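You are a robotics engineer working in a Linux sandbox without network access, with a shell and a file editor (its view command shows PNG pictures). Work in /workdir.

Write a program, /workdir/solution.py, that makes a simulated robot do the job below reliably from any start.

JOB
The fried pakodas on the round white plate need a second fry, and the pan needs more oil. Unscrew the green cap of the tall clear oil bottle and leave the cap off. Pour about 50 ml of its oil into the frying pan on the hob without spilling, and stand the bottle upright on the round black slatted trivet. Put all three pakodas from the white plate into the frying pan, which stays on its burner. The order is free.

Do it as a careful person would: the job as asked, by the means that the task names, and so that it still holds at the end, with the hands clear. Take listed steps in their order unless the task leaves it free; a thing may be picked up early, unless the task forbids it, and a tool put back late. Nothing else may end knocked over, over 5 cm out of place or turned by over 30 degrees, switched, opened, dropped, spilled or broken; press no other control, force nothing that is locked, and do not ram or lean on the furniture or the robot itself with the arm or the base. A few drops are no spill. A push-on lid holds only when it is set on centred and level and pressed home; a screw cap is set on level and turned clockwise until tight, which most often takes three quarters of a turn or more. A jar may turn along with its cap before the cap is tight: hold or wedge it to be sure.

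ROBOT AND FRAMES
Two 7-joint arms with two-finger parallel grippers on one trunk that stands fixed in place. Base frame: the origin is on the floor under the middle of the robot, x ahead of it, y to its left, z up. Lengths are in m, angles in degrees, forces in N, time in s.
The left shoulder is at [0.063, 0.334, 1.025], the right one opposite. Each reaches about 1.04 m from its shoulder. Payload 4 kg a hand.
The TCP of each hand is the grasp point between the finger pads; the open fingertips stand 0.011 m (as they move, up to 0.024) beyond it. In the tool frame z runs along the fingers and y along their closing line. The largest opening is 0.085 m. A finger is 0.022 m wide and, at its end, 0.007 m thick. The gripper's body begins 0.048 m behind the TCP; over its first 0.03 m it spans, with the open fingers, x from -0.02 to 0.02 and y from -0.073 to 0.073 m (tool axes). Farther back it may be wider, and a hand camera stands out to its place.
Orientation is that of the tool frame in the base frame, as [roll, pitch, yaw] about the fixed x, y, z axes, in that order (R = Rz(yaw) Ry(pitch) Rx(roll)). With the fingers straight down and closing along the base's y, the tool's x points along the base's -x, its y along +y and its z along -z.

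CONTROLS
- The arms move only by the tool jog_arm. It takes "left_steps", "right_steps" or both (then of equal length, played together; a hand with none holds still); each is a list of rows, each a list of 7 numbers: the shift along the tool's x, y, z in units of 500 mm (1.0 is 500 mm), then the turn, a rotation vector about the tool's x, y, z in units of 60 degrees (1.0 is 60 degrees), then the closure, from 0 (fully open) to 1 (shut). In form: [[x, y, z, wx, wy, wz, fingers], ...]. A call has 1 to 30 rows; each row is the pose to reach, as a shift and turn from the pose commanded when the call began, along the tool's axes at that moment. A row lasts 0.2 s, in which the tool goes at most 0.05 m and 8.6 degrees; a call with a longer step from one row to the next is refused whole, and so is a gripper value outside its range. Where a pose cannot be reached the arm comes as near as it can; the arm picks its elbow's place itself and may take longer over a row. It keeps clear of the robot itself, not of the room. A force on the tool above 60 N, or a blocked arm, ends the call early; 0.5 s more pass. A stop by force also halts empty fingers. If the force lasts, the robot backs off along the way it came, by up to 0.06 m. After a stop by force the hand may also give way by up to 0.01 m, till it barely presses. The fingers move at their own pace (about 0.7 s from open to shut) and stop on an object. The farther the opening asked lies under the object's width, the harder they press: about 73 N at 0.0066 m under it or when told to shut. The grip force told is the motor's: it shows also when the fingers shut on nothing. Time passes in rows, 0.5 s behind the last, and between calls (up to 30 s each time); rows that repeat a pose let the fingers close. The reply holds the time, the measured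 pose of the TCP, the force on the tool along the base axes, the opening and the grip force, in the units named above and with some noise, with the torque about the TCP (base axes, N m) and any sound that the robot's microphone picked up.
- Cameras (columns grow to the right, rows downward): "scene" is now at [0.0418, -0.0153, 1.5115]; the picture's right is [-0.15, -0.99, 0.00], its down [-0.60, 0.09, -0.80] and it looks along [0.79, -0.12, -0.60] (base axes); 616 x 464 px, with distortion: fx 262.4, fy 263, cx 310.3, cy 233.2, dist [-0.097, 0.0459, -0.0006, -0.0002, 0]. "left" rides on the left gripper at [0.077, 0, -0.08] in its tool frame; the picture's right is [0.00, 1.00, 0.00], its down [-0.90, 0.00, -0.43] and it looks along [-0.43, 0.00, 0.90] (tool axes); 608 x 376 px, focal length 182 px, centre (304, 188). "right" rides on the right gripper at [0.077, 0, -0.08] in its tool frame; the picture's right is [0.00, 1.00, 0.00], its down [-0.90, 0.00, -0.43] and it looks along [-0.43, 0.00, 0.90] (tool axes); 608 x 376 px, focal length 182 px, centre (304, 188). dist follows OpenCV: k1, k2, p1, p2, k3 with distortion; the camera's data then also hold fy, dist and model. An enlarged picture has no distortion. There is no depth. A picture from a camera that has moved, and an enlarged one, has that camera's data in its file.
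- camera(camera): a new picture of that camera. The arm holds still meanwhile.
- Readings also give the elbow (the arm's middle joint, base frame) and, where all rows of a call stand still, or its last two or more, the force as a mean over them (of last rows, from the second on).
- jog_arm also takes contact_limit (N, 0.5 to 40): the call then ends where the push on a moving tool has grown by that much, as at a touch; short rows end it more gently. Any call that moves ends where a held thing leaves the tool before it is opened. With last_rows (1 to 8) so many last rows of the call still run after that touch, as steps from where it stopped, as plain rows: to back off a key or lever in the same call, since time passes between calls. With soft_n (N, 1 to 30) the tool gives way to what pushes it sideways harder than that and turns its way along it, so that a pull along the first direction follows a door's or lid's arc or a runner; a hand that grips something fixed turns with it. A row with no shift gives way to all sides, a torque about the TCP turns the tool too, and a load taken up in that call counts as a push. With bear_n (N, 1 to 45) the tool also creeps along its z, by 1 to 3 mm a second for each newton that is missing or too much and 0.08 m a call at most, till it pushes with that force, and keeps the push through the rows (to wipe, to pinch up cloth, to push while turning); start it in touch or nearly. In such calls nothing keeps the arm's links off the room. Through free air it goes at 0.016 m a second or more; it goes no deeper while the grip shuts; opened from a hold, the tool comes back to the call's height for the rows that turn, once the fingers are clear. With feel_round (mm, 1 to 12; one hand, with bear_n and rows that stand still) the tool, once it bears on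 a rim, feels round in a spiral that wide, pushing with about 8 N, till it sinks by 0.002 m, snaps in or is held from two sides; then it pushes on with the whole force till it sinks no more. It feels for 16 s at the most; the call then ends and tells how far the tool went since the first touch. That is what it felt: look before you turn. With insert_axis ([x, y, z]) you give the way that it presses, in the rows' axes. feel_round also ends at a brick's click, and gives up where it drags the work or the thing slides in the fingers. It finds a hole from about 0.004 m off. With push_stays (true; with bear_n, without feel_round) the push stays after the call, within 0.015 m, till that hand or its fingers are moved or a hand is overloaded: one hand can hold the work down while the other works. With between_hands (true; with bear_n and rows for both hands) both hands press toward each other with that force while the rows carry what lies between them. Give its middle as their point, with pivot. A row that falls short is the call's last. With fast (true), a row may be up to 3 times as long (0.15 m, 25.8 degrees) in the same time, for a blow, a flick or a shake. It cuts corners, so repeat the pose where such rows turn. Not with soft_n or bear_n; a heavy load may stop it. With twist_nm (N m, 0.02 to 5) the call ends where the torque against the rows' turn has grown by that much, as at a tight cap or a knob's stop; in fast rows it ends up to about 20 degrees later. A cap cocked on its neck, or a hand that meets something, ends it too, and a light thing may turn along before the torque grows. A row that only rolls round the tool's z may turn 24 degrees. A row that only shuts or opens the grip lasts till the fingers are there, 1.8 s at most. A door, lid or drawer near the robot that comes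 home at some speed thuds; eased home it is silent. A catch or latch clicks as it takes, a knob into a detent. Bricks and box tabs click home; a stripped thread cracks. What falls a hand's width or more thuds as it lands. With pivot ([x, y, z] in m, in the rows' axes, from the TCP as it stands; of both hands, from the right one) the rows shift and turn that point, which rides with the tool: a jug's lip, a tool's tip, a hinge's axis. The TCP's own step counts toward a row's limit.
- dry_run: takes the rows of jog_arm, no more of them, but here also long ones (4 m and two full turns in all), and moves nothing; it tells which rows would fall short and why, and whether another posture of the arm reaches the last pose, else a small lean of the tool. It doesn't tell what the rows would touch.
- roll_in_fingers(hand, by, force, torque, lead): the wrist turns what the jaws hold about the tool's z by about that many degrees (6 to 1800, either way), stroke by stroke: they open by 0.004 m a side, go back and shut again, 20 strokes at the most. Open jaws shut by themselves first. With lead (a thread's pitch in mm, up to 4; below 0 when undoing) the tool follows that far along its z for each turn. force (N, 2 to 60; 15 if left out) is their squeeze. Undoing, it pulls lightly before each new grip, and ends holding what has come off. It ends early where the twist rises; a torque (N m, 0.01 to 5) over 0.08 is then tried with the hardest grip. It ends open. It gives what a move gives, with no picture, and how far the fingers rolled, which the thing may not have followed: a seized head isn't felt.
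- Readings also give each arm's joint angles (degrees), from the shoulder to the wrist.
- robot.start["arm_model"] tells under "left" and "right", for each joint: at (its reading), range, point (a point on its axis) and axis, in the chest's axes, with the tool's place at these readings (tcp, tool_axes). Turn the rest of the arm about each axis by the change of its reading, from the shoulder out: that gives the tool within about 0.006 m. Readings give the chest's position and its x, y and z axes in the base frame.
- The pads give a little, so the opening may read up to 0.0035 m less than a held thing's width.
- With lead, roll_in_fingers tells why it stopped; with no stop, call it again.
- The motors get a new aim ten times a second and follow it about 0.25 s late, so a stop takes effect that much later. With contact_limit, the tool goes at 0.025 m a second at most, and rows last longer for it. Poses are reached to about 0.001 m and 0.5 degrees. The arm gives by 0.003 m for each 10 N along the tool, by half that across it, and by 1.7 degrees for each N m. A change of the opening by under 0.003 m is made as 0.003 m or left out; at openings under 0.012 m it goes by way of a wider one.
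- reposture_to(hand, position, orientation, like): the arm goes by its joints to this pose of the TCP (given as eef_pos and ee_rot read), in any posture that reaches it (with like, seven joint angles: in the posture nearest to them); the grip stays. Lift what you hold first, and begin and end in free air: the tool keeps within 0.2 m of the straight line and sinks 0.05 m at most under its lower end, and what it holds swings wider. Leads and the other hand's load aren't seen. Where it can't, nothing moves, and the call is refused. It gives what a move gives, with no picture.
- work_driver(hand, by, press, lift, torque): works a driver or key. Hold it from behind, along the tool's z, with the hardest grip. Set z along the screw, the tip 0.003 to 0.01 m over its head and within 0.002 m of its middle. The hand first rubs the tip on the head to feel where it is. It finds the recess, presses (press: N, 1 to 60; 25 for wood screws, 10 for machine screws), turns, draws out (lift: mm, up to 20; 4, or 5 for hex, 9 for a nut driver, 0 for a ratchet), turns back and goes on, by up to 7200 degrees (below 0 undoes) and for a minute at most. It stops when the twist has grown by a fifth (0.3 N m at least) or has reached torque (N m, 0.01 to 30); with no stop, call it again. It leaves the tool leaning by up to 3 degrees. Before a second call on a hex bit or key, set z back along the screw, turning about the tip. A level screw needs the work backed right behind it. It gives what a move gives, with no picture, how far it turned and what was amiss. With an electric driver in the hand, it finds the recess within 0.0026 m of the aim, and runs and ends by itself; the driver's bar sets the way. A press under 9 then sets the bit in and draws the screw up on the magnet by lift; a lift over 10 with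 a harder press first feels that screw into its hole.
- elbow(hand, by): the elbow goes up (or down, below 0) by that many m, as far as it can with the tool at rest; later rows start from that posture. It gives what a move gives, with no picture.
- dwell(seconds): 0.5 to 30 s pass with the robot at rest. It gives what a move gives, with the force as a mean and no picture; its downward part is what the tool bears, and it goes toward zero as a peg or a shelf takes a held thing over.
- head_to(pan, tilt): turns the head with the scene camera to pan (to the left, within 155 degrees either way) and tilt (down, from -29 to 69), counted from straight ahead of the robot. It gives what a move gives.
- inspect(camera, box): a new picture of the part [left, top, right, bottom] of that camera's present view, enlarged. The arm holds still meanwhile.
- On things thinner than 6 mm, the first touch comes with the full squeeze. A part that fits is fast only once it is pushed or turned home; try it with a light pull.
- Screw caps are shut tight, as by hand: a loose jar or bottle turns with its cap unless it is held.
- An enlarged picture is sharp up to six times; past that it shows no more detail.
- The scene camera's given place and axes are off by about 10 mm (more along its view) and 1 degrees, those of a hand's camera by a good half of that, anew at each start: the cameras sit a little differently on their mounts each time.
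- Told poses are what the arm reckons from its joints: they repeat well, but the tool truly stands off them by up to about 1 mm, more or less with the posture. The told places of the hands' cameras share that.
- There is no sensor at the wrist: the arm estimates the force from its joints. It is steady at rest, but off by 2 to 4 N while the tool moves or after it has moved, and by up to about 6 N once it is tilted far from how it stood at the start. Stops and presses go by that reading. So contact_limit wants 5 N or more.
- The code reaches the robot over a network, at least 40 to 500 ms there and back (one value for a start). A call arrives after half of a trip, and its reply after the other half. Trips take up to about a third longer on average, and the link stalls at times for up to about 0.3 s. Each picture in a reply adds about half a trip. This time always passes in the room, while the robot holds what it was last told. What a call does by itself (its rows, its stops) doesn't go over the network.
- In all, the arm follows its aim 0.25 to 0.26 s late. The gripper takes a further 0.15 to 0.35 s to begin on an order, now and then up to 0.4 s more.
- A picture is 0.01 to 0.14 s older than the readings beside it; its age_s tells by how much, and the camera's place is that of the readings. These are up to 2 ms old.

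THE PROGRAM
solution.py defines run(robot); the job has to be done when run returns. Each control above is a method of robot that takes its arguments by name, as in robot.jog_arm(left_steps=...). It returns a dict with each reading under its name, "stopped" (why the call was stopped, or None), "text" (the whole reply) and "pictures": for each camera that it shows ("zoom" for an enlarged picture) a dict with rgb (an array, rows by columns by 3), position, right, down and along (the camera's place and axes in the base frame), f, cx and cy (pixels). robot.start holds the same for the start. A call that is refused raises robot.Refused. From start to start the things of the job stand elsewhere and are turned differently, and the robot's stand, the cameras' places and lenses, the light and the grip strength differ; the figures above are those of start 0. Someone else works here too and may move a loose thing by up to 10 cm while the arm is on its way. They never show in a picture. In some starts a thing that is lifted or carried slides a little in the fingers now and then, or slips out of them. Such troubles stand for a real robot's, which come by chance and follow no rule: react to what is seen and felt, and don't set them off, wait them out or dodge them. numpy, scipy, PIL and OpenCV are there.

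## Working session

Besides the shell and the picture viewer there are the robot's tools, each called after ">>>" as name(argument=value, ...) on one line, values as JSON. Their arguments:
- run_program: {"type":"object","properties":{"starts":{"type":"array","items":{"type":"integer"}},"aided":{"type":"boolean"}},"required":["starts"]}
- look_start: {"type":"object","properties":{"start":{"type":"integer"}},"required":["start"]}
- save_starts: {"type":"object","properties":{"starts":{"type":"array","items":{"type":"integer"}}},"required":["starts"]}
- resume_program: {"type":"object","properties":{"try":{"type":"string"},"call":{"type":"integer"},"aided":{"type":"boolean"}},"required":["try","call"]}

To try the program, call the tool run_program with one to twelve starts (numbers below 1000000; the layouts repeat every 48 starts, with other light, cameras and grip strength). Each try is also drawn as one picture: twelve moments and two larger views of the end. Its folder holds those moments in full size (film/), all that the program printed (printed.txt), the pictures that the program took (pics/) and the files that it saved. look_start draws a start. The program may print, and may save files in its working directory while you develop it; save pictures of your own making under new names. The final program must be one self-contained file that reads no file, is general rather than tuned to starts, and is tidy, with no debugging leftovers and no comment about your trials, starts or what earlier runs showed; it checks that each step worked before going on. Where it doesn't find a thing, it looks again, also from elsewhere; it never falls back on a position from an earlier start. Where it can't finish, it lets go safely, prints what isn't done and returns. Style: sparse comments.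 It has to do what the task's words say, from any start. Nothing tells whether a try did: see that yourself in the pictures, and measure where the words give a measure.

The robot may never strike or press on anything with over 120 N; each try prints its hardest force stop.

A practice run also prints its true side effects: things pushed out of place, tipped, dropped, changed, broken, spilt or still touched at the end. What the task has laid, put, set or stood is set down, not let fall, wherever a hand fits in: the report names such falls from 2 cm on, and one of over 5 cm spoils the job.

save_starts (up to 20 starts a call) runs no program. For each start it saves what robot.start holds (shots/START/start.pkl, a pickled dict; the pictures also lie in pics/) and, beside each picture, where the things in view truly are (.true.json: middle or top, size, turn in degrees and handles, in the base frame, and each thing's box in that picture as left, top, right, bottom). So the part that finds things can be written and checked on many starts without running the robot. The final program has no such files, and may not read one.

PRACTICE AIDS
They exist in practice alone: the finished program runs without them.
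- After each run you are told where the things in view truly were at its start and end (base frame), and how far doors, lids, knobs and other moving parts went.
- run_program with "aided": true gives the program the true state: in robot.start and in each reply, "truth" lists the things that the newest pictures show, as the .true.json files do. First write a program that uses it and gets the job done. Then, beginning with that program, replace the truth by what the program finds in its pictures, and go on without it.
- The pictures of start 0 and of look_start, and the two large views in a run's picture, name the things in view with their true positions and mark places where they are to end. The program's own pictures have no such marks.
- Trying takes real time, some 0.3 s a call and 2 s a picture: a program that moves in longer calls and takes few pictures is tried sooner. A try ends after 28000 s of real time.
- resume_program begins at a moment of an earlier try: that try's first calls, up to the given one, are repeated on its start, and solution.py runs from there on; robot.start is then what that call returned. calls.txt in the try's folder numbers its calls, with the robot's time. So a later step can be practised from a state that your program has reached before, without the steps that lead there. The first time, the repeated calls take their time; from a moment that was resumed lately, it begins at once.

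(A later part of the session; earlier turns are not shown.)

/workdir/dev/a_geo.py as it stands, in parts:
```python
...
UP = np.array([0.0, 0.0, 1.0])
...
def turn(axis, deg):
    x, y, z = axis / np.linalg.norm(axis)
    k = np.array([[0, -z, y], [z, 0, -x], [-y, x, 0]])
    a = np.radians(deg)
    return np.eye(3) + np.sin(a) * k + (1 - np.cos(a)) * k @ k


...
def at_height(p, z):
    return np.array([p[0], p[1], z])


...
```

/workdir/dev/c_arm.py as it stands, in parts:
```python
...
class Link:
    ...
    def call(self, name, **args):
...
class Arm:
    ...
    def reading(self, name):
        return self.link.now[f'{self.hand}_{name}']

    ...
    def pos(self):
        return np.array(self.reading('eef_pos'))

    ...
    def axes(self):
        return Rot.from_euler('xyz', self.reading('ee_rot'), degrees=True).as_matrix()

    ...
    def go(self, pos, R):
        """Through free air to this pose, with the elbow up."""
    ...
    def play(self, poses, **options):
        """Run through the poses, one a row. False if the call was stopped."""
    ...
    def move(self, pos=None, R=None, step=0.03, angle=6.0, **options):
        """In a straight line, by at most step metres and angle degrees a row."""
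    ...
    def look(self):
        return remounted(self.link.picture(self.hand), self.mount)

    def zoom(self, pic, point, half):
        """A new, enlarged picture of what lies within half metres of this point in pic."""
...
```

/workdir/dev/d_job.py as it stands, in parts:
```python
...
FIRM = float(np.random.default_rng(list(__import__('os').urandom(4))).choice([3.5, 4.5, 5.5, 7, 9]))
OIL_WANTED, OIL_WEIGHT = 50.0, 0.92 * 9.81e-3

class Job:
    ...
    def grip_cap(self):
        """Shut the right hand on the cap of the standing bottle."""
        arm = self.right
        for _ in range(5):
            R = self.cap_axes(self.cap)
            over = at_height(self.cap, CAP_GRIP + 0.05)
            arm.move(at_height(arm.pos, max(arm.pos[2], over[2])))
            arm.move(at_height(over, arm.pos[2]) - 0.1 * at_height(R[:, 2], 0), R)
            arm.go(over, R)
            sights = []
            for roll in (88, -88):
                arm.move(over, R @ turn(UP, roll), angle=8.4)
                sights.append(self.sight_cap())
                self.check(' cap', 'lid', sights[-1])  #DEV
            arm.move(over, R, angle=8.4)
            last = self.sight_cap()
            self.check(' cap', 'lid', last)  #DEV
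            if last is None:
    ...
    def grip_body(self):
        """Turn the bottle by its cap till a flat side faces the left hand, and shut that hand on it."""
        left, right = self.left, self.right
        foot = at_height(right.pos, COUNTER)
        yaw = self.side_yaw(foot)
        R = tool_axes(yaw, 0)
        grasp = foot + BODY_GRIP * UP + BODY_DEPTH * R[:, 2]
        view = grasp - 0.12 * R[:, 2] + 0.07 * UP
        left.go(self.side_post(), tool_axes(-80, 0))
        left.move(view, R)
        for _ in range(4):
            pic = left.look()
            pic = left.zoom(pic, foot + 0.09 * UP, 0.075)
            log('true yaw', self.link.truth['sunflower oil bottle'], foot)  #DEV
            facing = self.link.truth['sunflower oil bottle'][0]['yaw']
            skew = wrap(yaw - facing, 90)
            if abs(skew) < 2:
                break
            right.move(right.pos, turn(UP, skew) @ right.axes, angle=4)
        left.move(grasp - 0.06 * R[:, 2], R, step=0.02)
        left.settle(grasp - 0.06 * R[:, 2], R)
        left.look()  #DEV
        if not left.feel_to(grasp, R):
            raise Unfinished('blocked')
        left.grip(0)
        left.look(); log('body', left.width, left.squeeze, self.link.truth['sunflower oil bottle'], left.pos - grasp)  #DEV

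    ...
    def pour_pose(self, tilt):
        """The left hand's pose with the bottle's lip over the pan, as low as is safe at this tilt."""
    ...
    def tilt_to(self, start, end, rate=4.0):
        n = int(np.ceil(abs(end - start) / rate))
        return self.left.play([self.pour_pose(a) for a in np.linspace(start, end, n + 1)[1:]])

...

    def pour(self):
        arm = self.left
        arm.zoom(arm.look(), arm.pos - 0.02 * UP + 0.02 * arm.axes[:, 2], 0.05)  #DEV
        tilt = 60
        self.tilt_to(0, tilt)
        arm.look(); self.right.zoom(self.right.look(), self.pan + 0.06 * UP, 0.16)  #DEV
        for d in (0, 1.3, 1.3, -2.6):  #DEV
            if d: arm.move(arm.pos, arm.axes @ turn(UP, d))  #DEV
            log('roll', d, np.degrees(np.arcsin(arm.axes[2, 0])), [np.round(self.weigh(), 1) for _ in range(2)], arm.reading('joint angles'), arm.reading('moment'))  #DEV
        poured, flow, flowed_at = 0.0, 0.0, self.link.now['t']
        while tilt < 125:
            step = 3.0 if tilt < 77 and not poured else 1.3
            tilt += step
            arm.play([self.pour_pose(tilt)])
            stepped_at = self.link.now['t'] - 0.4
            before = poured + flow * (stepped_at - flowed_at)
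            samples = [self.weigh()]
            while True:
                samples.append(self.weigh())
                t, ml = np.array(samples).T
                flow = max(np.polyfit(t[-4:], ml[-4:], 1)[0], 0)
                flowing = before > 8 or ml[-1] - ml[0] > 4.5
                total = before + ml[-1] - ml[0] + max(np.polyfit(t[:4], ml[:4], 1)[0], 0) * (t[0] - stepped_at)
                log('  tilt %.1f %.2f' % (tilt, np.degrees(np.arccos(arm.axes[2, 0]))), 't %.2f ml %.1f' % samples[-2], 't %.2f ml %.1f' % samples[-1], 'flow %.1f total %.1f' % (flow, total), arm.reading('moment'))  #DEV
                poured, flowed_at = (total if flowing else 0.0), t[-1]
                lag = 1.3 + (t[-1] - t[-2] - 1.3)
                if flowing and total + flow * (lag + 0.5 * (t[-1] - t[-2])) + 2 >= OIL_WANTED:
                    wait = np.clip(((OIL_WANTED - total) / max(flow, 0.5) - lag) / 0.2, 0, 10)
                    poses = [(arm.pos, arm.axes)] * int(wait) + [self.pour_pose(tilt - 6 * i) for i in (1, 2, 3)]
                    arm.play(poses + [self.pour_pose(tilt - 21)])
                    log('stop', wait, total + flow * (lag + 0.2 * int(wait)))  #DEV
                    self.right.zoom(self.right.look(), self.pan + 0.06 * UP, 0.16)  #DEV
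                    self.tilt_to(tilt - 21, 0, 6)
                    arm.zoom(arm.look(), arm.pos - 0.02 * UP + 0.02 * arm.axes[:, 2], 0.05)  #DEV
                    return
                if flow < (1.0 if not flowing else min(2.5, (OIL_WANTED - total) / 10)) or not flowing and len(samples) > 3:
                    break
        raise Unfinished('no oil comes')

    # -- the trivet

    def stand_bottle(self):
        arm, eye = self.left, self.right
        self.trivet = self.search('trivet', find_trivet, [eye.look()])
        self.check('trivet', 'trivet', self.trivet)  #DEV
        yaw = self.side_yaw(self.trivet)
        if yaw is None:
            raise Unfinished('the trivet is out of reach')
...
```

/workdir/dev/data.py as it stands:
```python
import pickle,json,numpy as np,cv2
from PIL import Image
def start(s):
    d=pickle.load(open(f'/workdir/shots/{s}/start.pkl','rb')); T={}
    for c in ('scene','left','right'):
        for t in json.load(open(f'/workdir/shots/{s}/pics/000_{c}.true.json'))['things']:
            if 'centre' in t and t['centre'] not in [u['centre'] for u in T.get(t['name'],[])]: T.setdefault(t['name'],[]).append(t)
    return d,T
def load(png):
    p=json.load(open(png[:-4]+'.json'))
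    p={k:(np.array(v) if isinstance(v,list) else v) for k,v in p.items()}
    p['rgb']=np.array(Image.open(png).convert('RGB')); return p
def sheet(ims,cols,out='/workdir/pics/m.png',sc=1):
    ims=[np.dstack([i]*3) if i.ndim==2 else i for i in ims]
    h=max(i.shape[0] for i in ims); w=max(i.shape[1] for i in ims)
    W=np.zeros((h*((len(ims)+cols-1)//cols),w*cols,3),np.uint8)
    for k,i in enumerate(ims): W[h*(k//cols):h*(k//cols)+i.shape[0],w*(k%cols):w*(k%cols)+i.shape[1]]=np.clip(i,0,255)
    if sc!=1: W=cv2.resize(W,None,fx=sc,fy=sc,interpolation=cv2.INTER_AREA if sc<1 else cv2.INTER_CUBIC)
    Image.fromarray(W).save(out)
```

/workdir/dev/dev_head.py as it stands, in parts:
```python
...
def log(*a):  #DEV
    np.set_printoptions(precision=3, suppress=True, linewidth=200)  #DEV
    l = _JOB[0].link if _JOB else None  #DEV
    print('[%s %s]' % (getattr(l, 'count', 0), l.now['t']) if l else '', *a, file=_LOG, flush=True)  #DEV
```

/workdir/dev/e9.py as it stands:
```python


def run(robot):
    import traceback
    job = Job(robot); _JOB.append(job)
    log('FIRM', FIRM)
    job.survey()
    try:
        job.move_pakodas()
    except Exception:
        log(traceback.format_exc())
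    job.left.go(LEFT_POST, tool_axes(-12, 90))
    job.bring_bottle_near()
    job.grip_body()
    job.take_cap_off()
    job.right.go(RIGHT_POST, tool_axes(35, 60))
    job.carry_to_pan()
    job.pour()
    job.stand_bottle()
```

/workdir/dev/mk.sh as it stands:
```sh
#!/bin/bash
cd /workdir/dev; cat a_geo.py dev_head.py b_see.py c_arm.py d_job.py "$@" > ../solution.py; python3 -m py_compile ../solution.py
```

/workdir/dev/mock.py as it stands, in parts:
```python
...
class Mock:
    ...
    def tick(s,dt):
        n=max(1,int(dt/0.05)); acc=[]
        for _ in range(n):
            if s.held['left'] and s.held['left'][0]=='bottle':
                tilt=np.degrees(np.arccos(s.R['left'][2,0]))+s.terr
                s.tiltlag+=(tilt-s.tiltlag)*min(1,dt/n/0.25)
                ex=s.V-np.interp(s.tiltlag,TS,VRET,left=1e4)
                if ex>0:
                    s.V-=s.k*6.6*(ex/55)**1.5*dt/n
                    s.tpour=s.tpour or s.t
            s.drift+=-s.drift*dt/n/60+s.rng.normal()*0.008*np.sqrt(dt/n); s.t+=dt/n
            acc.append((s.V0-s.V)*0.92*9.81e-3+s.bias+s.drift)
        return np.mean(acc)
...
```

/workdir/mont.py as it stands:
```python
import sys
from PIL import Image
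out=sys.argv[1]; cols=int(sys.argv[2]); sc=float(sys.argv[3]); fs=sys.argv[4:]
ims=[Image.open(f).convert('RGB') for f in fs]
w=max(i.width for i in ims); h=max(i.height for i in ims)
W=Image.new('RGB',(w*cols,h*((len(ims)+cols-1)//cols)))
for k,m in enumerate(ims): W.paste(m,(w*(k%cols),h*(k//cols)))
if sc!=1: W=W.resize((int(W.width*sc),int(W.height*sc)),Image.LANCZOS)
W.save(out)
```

```bash
cd /workdir/dev; sed -i "s/np.arccos(s.R\['left'\]\[2,0\])/np.arccos(min(1,s.R['left'][2,0]))/" mock.py; time python3 mock.py | cut -c1-330
```

```text
{60: 1161.0, 63: 1149.0, 66: 1130.0, 69: 1104.0, 72: 1066.0, 75: 1011.0, 78: 926.0, 81: 796.0, 84: 653.0, 87: 510.0, 90: 369.0, 93: 229.0, 96: 104.0, 99: 39.0}
0 t 469 after pour 43 calls 245 pics 70 V0 344 poured 52.9 inpan 3 off 0.000 [('bring_bottle_near/grip_cap/move', 'right', [0.51, -0.41, 1.24], [-10, 25, -1, 39, 1, 116, 0], np.float64(0.0))] 
1 t 448 after pour 42 calls 244 pics 70 V0 583 poured 58.8 inpan 3 off 0.000  
2 t 446 after pour 35 calls 270 pics 80 V0 354 poured 47.3 inpan 3 off 0.001 [('bring_bottle_near/grip_cap/move', 'right', [0.52, -0.25, 1.24], [7, 27, -9, 36, 5, 117, -2], np.float64(0.002))] 
3 t 405 after pour 26 calls 257 pics 70 V0 333 poured 27.2 inpan 3 off 0.000  
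4 t 511 after pour 49 calls 245 pics 70 V0 429 poured 77.0 inpan 3 off 0.000  
5 t 516 after pour 46 calls 260 pics 80 V0 533 poured 54.1 inpan 3 off 0.001 [('bring_bottle_near/grip_cap/move', 'right', [0.52, -0.44, 1.24], [-13, 28, 0, 34, 0, 117, 1], np.float64(0.01))] 
6 t 499 after pour 42 calls 274 pics 80 V0 370 poured 63.2 inpan 3 off 0.001  
7 t 452 after pour 41 calls 236 pics 70 V0 564 poured 48.8 inpan 3 off 0.000  
8 t 409 after pour 34 calls 234 pics 70 V0 596 poured 34.0 inpan 3 off 0.000  
9 t 529 after pour 50 calls 261 pics 70 V0 350 poured 70.2 inpan 3 off 0.000 [('bring_bottle_near/grip_cap/move', 'right', [0.51, -0.45, 1.24], [-15, 27, 1, 35, -1, 117, 0], np.float64(0.003))] 
10 t 520 after pour 53 calls 249 pics 70 V0 323 poured 53.3 inpan 3 off 0.000  
11 t 389 after pour 33 calls 240 pics 70 V0 425 poured 50.9 inpan 3 off 0.000  
12 t 429 after pour 36 calls 256 pics 80 V0 581 poured 37.2 inpan 3 off 0.001  
13 t 533 after pour 48 calls 263 pics 80 V0 549 poured 68.5 inpan 3 off 0.001 [('bring_bottle_near/grip_cap/move', 'right', [0.53, -0.34, 1.24], [-3, 26, -5, 37, 2, 117, -1], np.float64(0.0))] 
14 t 503 after pour 55 calls 250 pics 70 V0 376 poured 77.5 inpan 3 off 0.000  
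15 t 456 after pour 40 calls 234 pics 70 V0 536 poured 47.0 inpan 3 off 0.000  
16 t 450 after pour 37 calls 240 pics 70 V0 401 poured 44.5 inpan 3 off 0.000  
17 t 504 after pour 47 calls 250 pics 70 V0 306 poured 56.1 inpan 3 off 0.000 [('bring_bottle_near/grip_cap/move', 'right', [0.51, -0.22, 1.24], [9, 26, -11, 38, 5, 117, -2], np.float64(0.0))] 
18 t 471 after pour 35 calls 270 pics 80 V0 501 poured 44.4 inpan 3 off 0.001 [('bring_bottle_near/grip_cap/move', 'right', [0.5, -0.5, 1.24], [-20, 28, 4, 33, -2, 117, 2], np.float64(0.01))] 
19 t 460 after pour 41 calls 259 pics 80 V0 574 poured 49.9 inpan 3 off 0.001 [('bring_bottle_near/grip_cap/move', 'right', [0.57, -0.26, 1.24], [6, 33, -7, 26, 5, 117, -2], np.float64(0.0))] 
20 t 416 after pour 34 calls 245 pics 70 V0 411 poured 39.2 inpan 3 off 0.000  
21 t 471 after pour 40 calls 234 pics 70 V0 462 poured 39.0 inpan 3 off 0.000  
22 t 475 after pour 37 calls 277 pics 80 V0 320 poured 57.1 inpan 3 off 0.001  
23 t 469 after pour 40 calls 241 pics 70 V0 475 poured 55.6 inpan 3 off 0.000  
24 t 420 after pour 32 calls 243 pics 70 V0 392 poured 38.2 inpan 3 off 0.000  
25 t 443 after pour 34 calls 279 pics 80 V0 250 poured 51.0 inpan 3 off 0.001 [('bring_bottle_near/grip_cap/move', 'right', [0.52, -0.46, 1.24], [-15, 28, 1, 33, -1, 117, 1], np.float64(0.011))] 
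26 t 489 after pour 40 calls 273 pics 80 V0 332 poured 20.0 inpan 3 off 0.001 [('bring_bottle_near/grip_cap/move', 'right', [0.58, -0.35, 1.24], [-3, 32, -3, 27, 2, 116, 0], np.float64(0.0))] 
27 t 518 after pour 43 calls 272 pics 80 V0 360 poured 51.7 inpan 3 off 0.001 [('bring_bottle_near/grip_cap/move', 'right', [0.52, -0.45, 1.24], [-14, 28, 1, 33, 0, 117, 0], np.float64(0.01))] 
28 t 489 after pour 45 calls 237 pics 70 V0 560 poured 49.6 inpan 3 off 0.000  
29 t 388 after pour 36 calls 248 pics 70 V0 427 poured 70.2 inpan 3 off 0.000 [('bring_bottle_near/grip_cap/move', 'right', [0.53, -0.3, 1.24], [1, 27, -6, 35, 3, 117, -1], np.float64(0.004))] 
30 t 442 after pour 36 calls 268 pics 80 V0 400 poured 40.0 inpan 3 off 0.001 [('bring_bottle_near/grip_cap/move', 'right', [0.57, -0.46, 1.24], [-15, 33, 1, 25, -1, 117, 1], np.float64(0.0))] 
31 t 523 after pour 50 calls 255 pics 70 V0 274 poured 55.1 inpan 3 off 0.000 [('bring_bottle_near/grip_cap/move', 'right', [0.51, -0.24, 1.24], [7, 26, -10, 38, 5, 116, -2], np.float64(0.0))] 
32 t 404 after pour 38 calls 249 pics 70 V0 450 poured 68.3 inpan 3 off 0.000  
33 t 435 after pour 36 calls 239 pics 70 V0 449 poured 49.0 inpan 3 off 0.000  
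34 t 371 after pour 39 calls 238 pics 70 V0 555 poured 56.5 inpan 3 off 0.000 [('bring_bottle_near/grip_cap/move', 'right', [0.5, -0.45, 1.24], [-15, 25, 1, 39, -1, 116, 0], np.float64(0.0))] 
35 t 456 after pour 34 calls 267 pics 80 V0 410 poured 49.3 inpan 3 off 0.001 [('bring_bottle_near/grip_cap/move', 'right', [0.53, -0.32, 1.24], [-1, 26, -5, 37, 3, 117, -1], np.float64(0.0))] 
36 t 436 after pour 33 calls 271 pics 80 V0 389 poured 47.7 inpan 3 off 0.001  
37 t 472 after pour 43 calls 242 pics 70 V0 482 poured 60.6 inpan 3 off 0.000  
38 t 484 after pour 38 calls 271 pics 80 V0 337 poured 46.8 inpan 3 off 0.001  
39 t 443 after pour 37 calls 241 pics 70 V0 439 poured 48.6 inpan 3 off 0.000  
40 t 467 after pour 34 calls 235 pics 70 V0 493 poured 29.8 inpan 3 off 0.000  
41 t 491 after pour 43 calls 233 pics 70 V0 519 poured 45.0 inpan 3 off 0.000  
42 t 481 after pour 43 calls 241 pics 70 V0 404 poured 43.8 inpan 3 off 0.000 [('bring_bottle_near/grip_cap/move', 'right', [0.5, -0.47, 1.24], [-17, 25, 2, 38, -1, 116, 0], np.float64(0.0))] 
43 t 483 after pour 48 calls 254 pics 70 V0 265 poured 67.4 inpan 3 off 0.000  
44 t 408 after pour 41 calls 255 pics 70 V0 340 poured 75.7 inpan 3 off 0.000  
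45 t 489 after pour 36 calls 265 pics 80 V0 435 poured 52.4 inpan 3 off 0.001 [('bring_bottle_near/grip_cap/move', 'right', [0.53, -0.24, 1.24], [7, 29, -8, 33, 5, 117, -2], np.float64(0.012))] 
46 t 517 after pour 47 calls 250 pics 70 V0 277 poured 55.6 inpan 3 off 0.000  
47 t 466 after pour 42 calls 235 pics 70 V0 514 poured 40.5 inpan 3 off 0.000  
real	0m23.274s
user	0m44.941s
sys	0m0.299s
```

```bash
cd /workdir/runs; python3 /workdir/mont.py /workdir/pics/m.png 3 1 009_start8/pics/112_left.png 009_start8/pics/124_left.png 009_start8/pics/168_left.png 009_start8/pics/219_left.png 010_start8/pics/222_left.png 010_start8/pics/258_zoom.png 010_start8/pics/270_zoom.png 010_start8/pics/281_zoom.png 010_start8/pics/305_zoom.png; grep -c . 009_start8/printed.txt; cut -c1-120 009_start8/printed.txt | tail -14
```

```text
35
left_joint angles: [24.4, 52.9, 24.5, 94.2, 0.9, -54.9, 70.1]
left_elbow: [0.3689, 0.196, 1.277]
right_eef_pos: [0.515, -0.3378, 1.1091]
right_ee_rot: [-179.4, 0.3, -137.0]
right_wrist_force: [1.2, 2.3, 1.0]
right_mean force: [1.08, 2.35, 0.95]
right_moment: [-0.34, -0.03, 0.09]
right_grip_width: 0.0605
right_gripper_force: 0.0
right_joint angles: [-36.1, 55.6, -110.7, 70.3, 61.4, 117.4, 175.3]
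right_elbow: [0.329, -0.5438, 1.267]
chest position: [-0.0, -0.0, 1.0248]
chest axes: [[1.0, 0.0, -0.0001], [0.0, 1.0, 0.0], [0.0001, 0.0, 1.0]]
head pan, tilt: [2.0, 35.1]
```

View /workdir/pics/m.png

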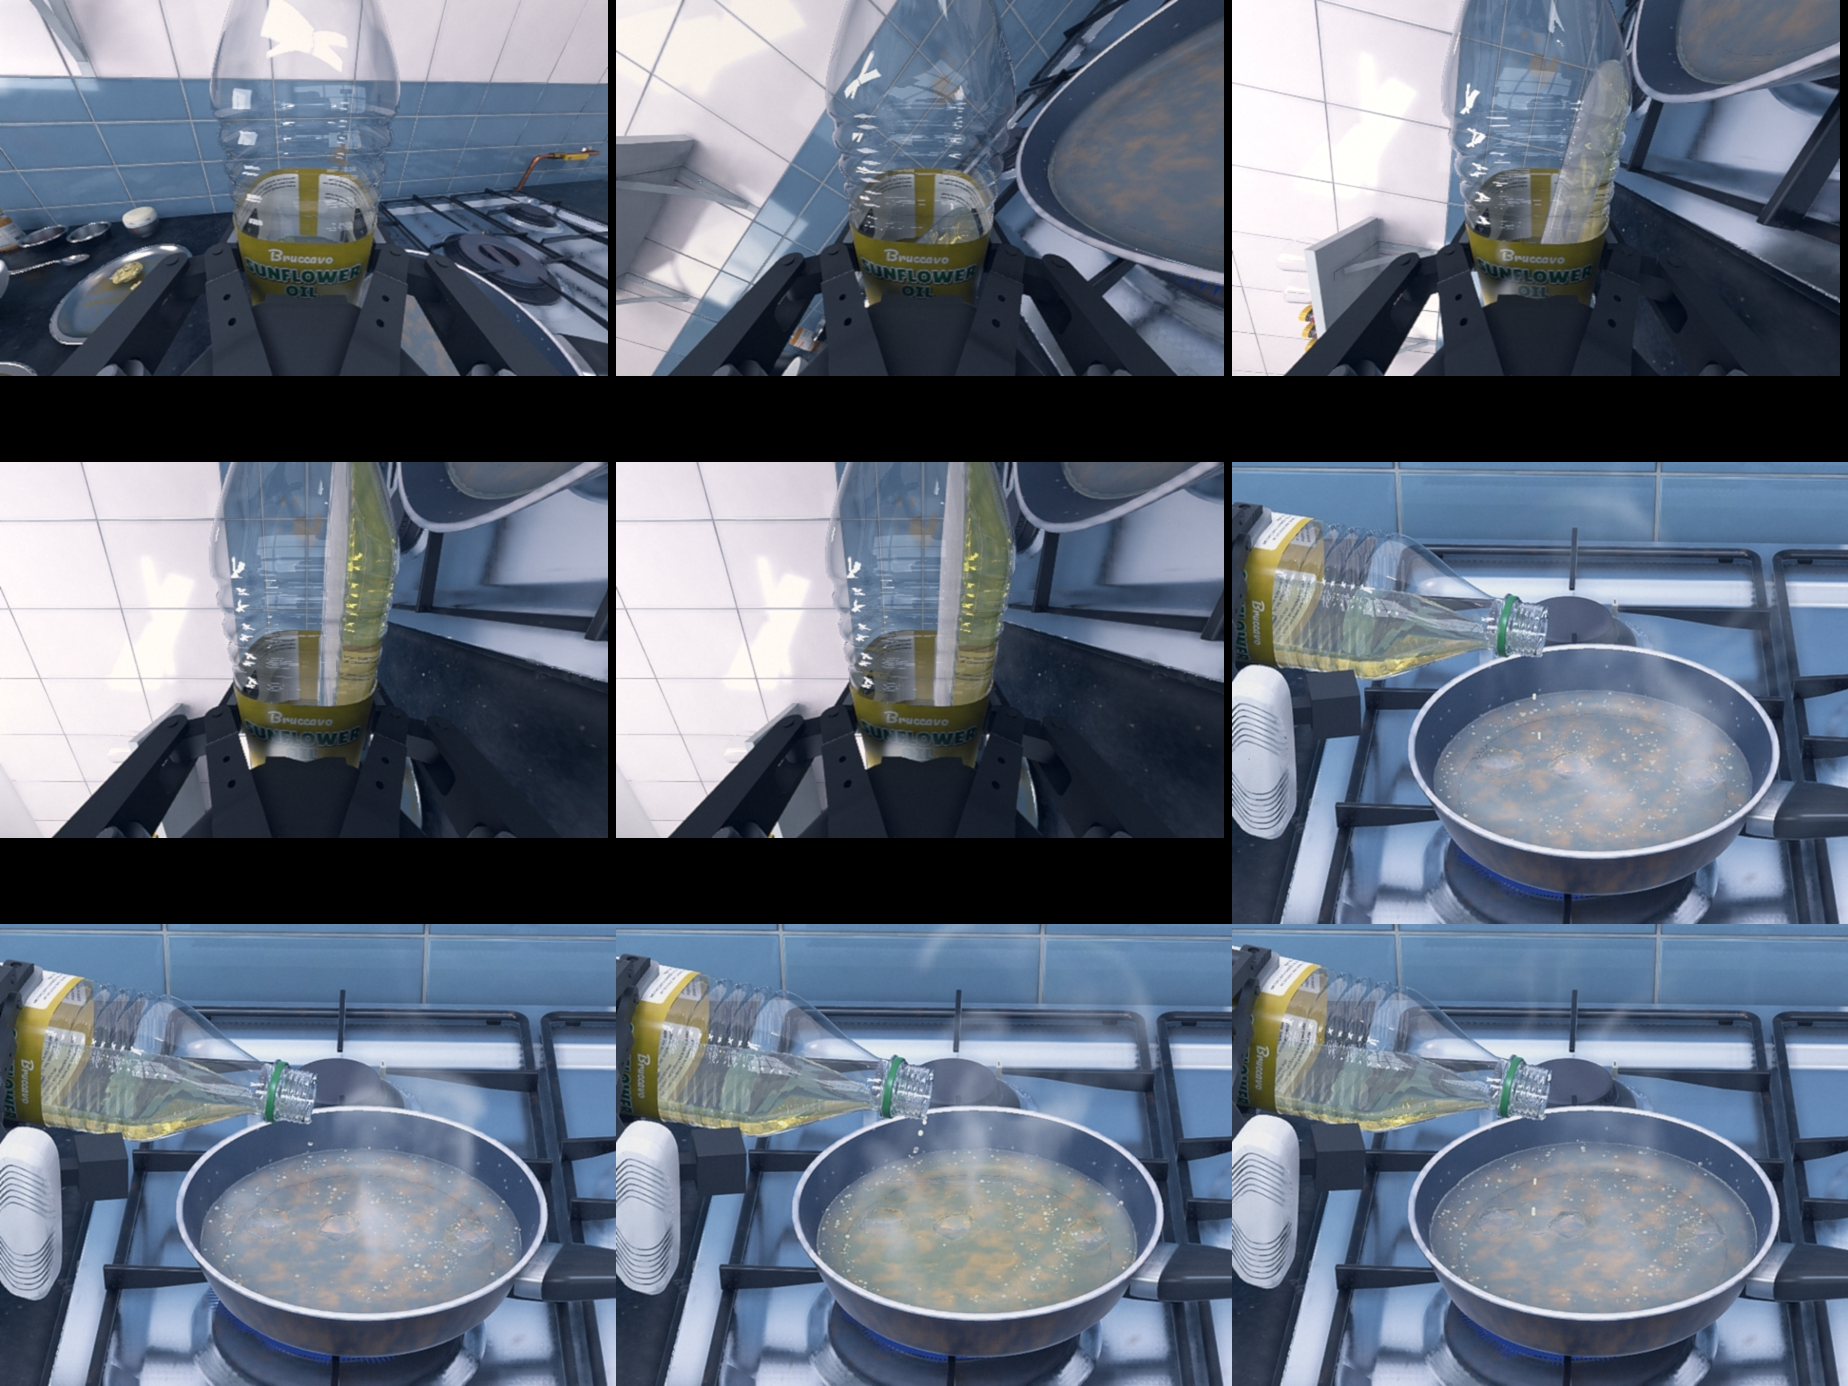

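```bash
cd /workdir/dev; python3 - <<'E'
s=open('d_job.py').read()
s=s.replace("""            arm.move(at_height(over, arm.pos[2]) - 0.1 * at_height(R[:, 2], 0), R)
            arm.go(over, R)
""","""            arm.move(over, R)
""")
a=s.index('    def pour(self)'); b=s.index('    # -- the trivet')
s=s[:a]+'''    def pour(self):
        arm = self.left
        def shot(tag):
            n = self.link.call('inspect', camera='left', box=[205, 90, 448, 240])
            DATA.append(dict(tag=tag, t=n['t'], pic=n['pictures']['zoom'], pos=arm.pos, R=arm.axes, mount=arm.mount, truth=self.link.truth.get('sunflower oil bottle'), width=arm.width))
        def weigh():
            s = self.weigh()
            DATA.append(dict(tag='w', t=s[0], ml=s[1], R=arm.axes, moment=arm.reading('moment')))
            return s
        def step(tilt):
            t0 = self.link.now['t']
            arm.play([self.pour_pose(tilt)])
            DATA.append(dict(tag='step', t0=t0, t=self.link.now['t'], tilt=tilt))
        DATA.append(dict(tag='full', pic=arm.look()))
        shot('upright')
        tilt = 66
        self.tilt_to(0, tilt)
        shot('dry')
        for d in (0, 1.3, -1.3):
            if d: arm.move(arm.pos, arm.axes @ turn(UP, d))
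            log('roll', d, np.degrees(np.arccos(arm.axes[2, 0])), [np.round(self.weigh(), 1) for _ in range(2)], arm.reading('joint angles'))
        tilts = []
        while tilt < 110:
            tilt += 4.0 if tilt < 77 else 1.5
            tilts.append(tilt)
            step(tilt)
            shot('dry')
            samples = [weigh(), weigh()]
            while len(samples) < 5 and samples[-1][1] - samples[0][1] > 0.9 * (samples[-1][0] - samples[0][0]):
                shot('wet')
                samples.append(weigh())
                if samples[-1][1] - samples[0][1] > 12: break
            shot('dry')
            log('tilt %.1f %.2f' % (tilt, np.degrees(np.arccos(arm.axes[2, 0]))), np.round(np.array(samples) - samples[0], 1).tolist())
            if samples[-1][1] - samples[0][1] > 12:
                break
        while len(samples) < 8 and samples[-1][1] - samples[0][1] < 30:
            samples.append(weigh()); shot('wet')
        log('wet', np.round(np.array(samples) - samples[0], 1).tolist())
        step(tilts[-4]); shot('after')
        self.right.zoom(self.right.look(), self.pan + 0.06 * UP, 0.16); shot('after')
        self.tilt_to(tilts[-4], 0, 6)
        shot('upright')
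        import pickle; pickle.dump(DATA, open('pour.pkl', 'wb'))

'''+s[b:]
s=s.replace("OIL_WANTED, OIL_WEIGHT","DATA = []\nOIL_WANTED, OIL_WEIGHT",1)
s=s.replace("""            facing = self.link.truth['sunflower oil bottle'][0]['yaw']
""","""            facing = self.link.truth['sunflower oil bottle'][0]['yaw']
            DATA.append(dict(tag='label', pic=pic, foot=foot, truth=self.link.truth['sunflower oil bottle'][0]))  #DEV
            import pickle; pickle.dump(DATA, open('pour.pkl', 'wb'))  #DEV
""")
open('d_job.py','w').write(s)
E
./mk.sh e9.py; python3 mock.py | cut -c1-230 | awk 'NR<6 || /\[|Error|Unfin/'
```

```text
{60: 1161.0, 63: 1149.0, 66: 1130.0, 69: 1104.0, 72: 1066.0, 75: 1011.0, 78: 926.0, 81: 796.0, 84: 653.0, 87: 510.0, 90: 369.0, 93: 229.0, 96: 104.0, 99: 39.0}
0 t 467 after pour 47 calls 269 pics 104 V0 344 poured 26.9 inpan 3 off 0.000  
1 t 413 after pour 39 calls 239 pics 92 V0 583 poured 45.5 inpan 3 off 0.000  
2 t 428 after pour 39 calls 284 pics 110 V0 354 poured 29.4 inpan 3 off 0.001  
3 t 377 after pour 33 calls 262 pics 100 V0 333 poured 60.2 inpan 3 off 0.000  
```

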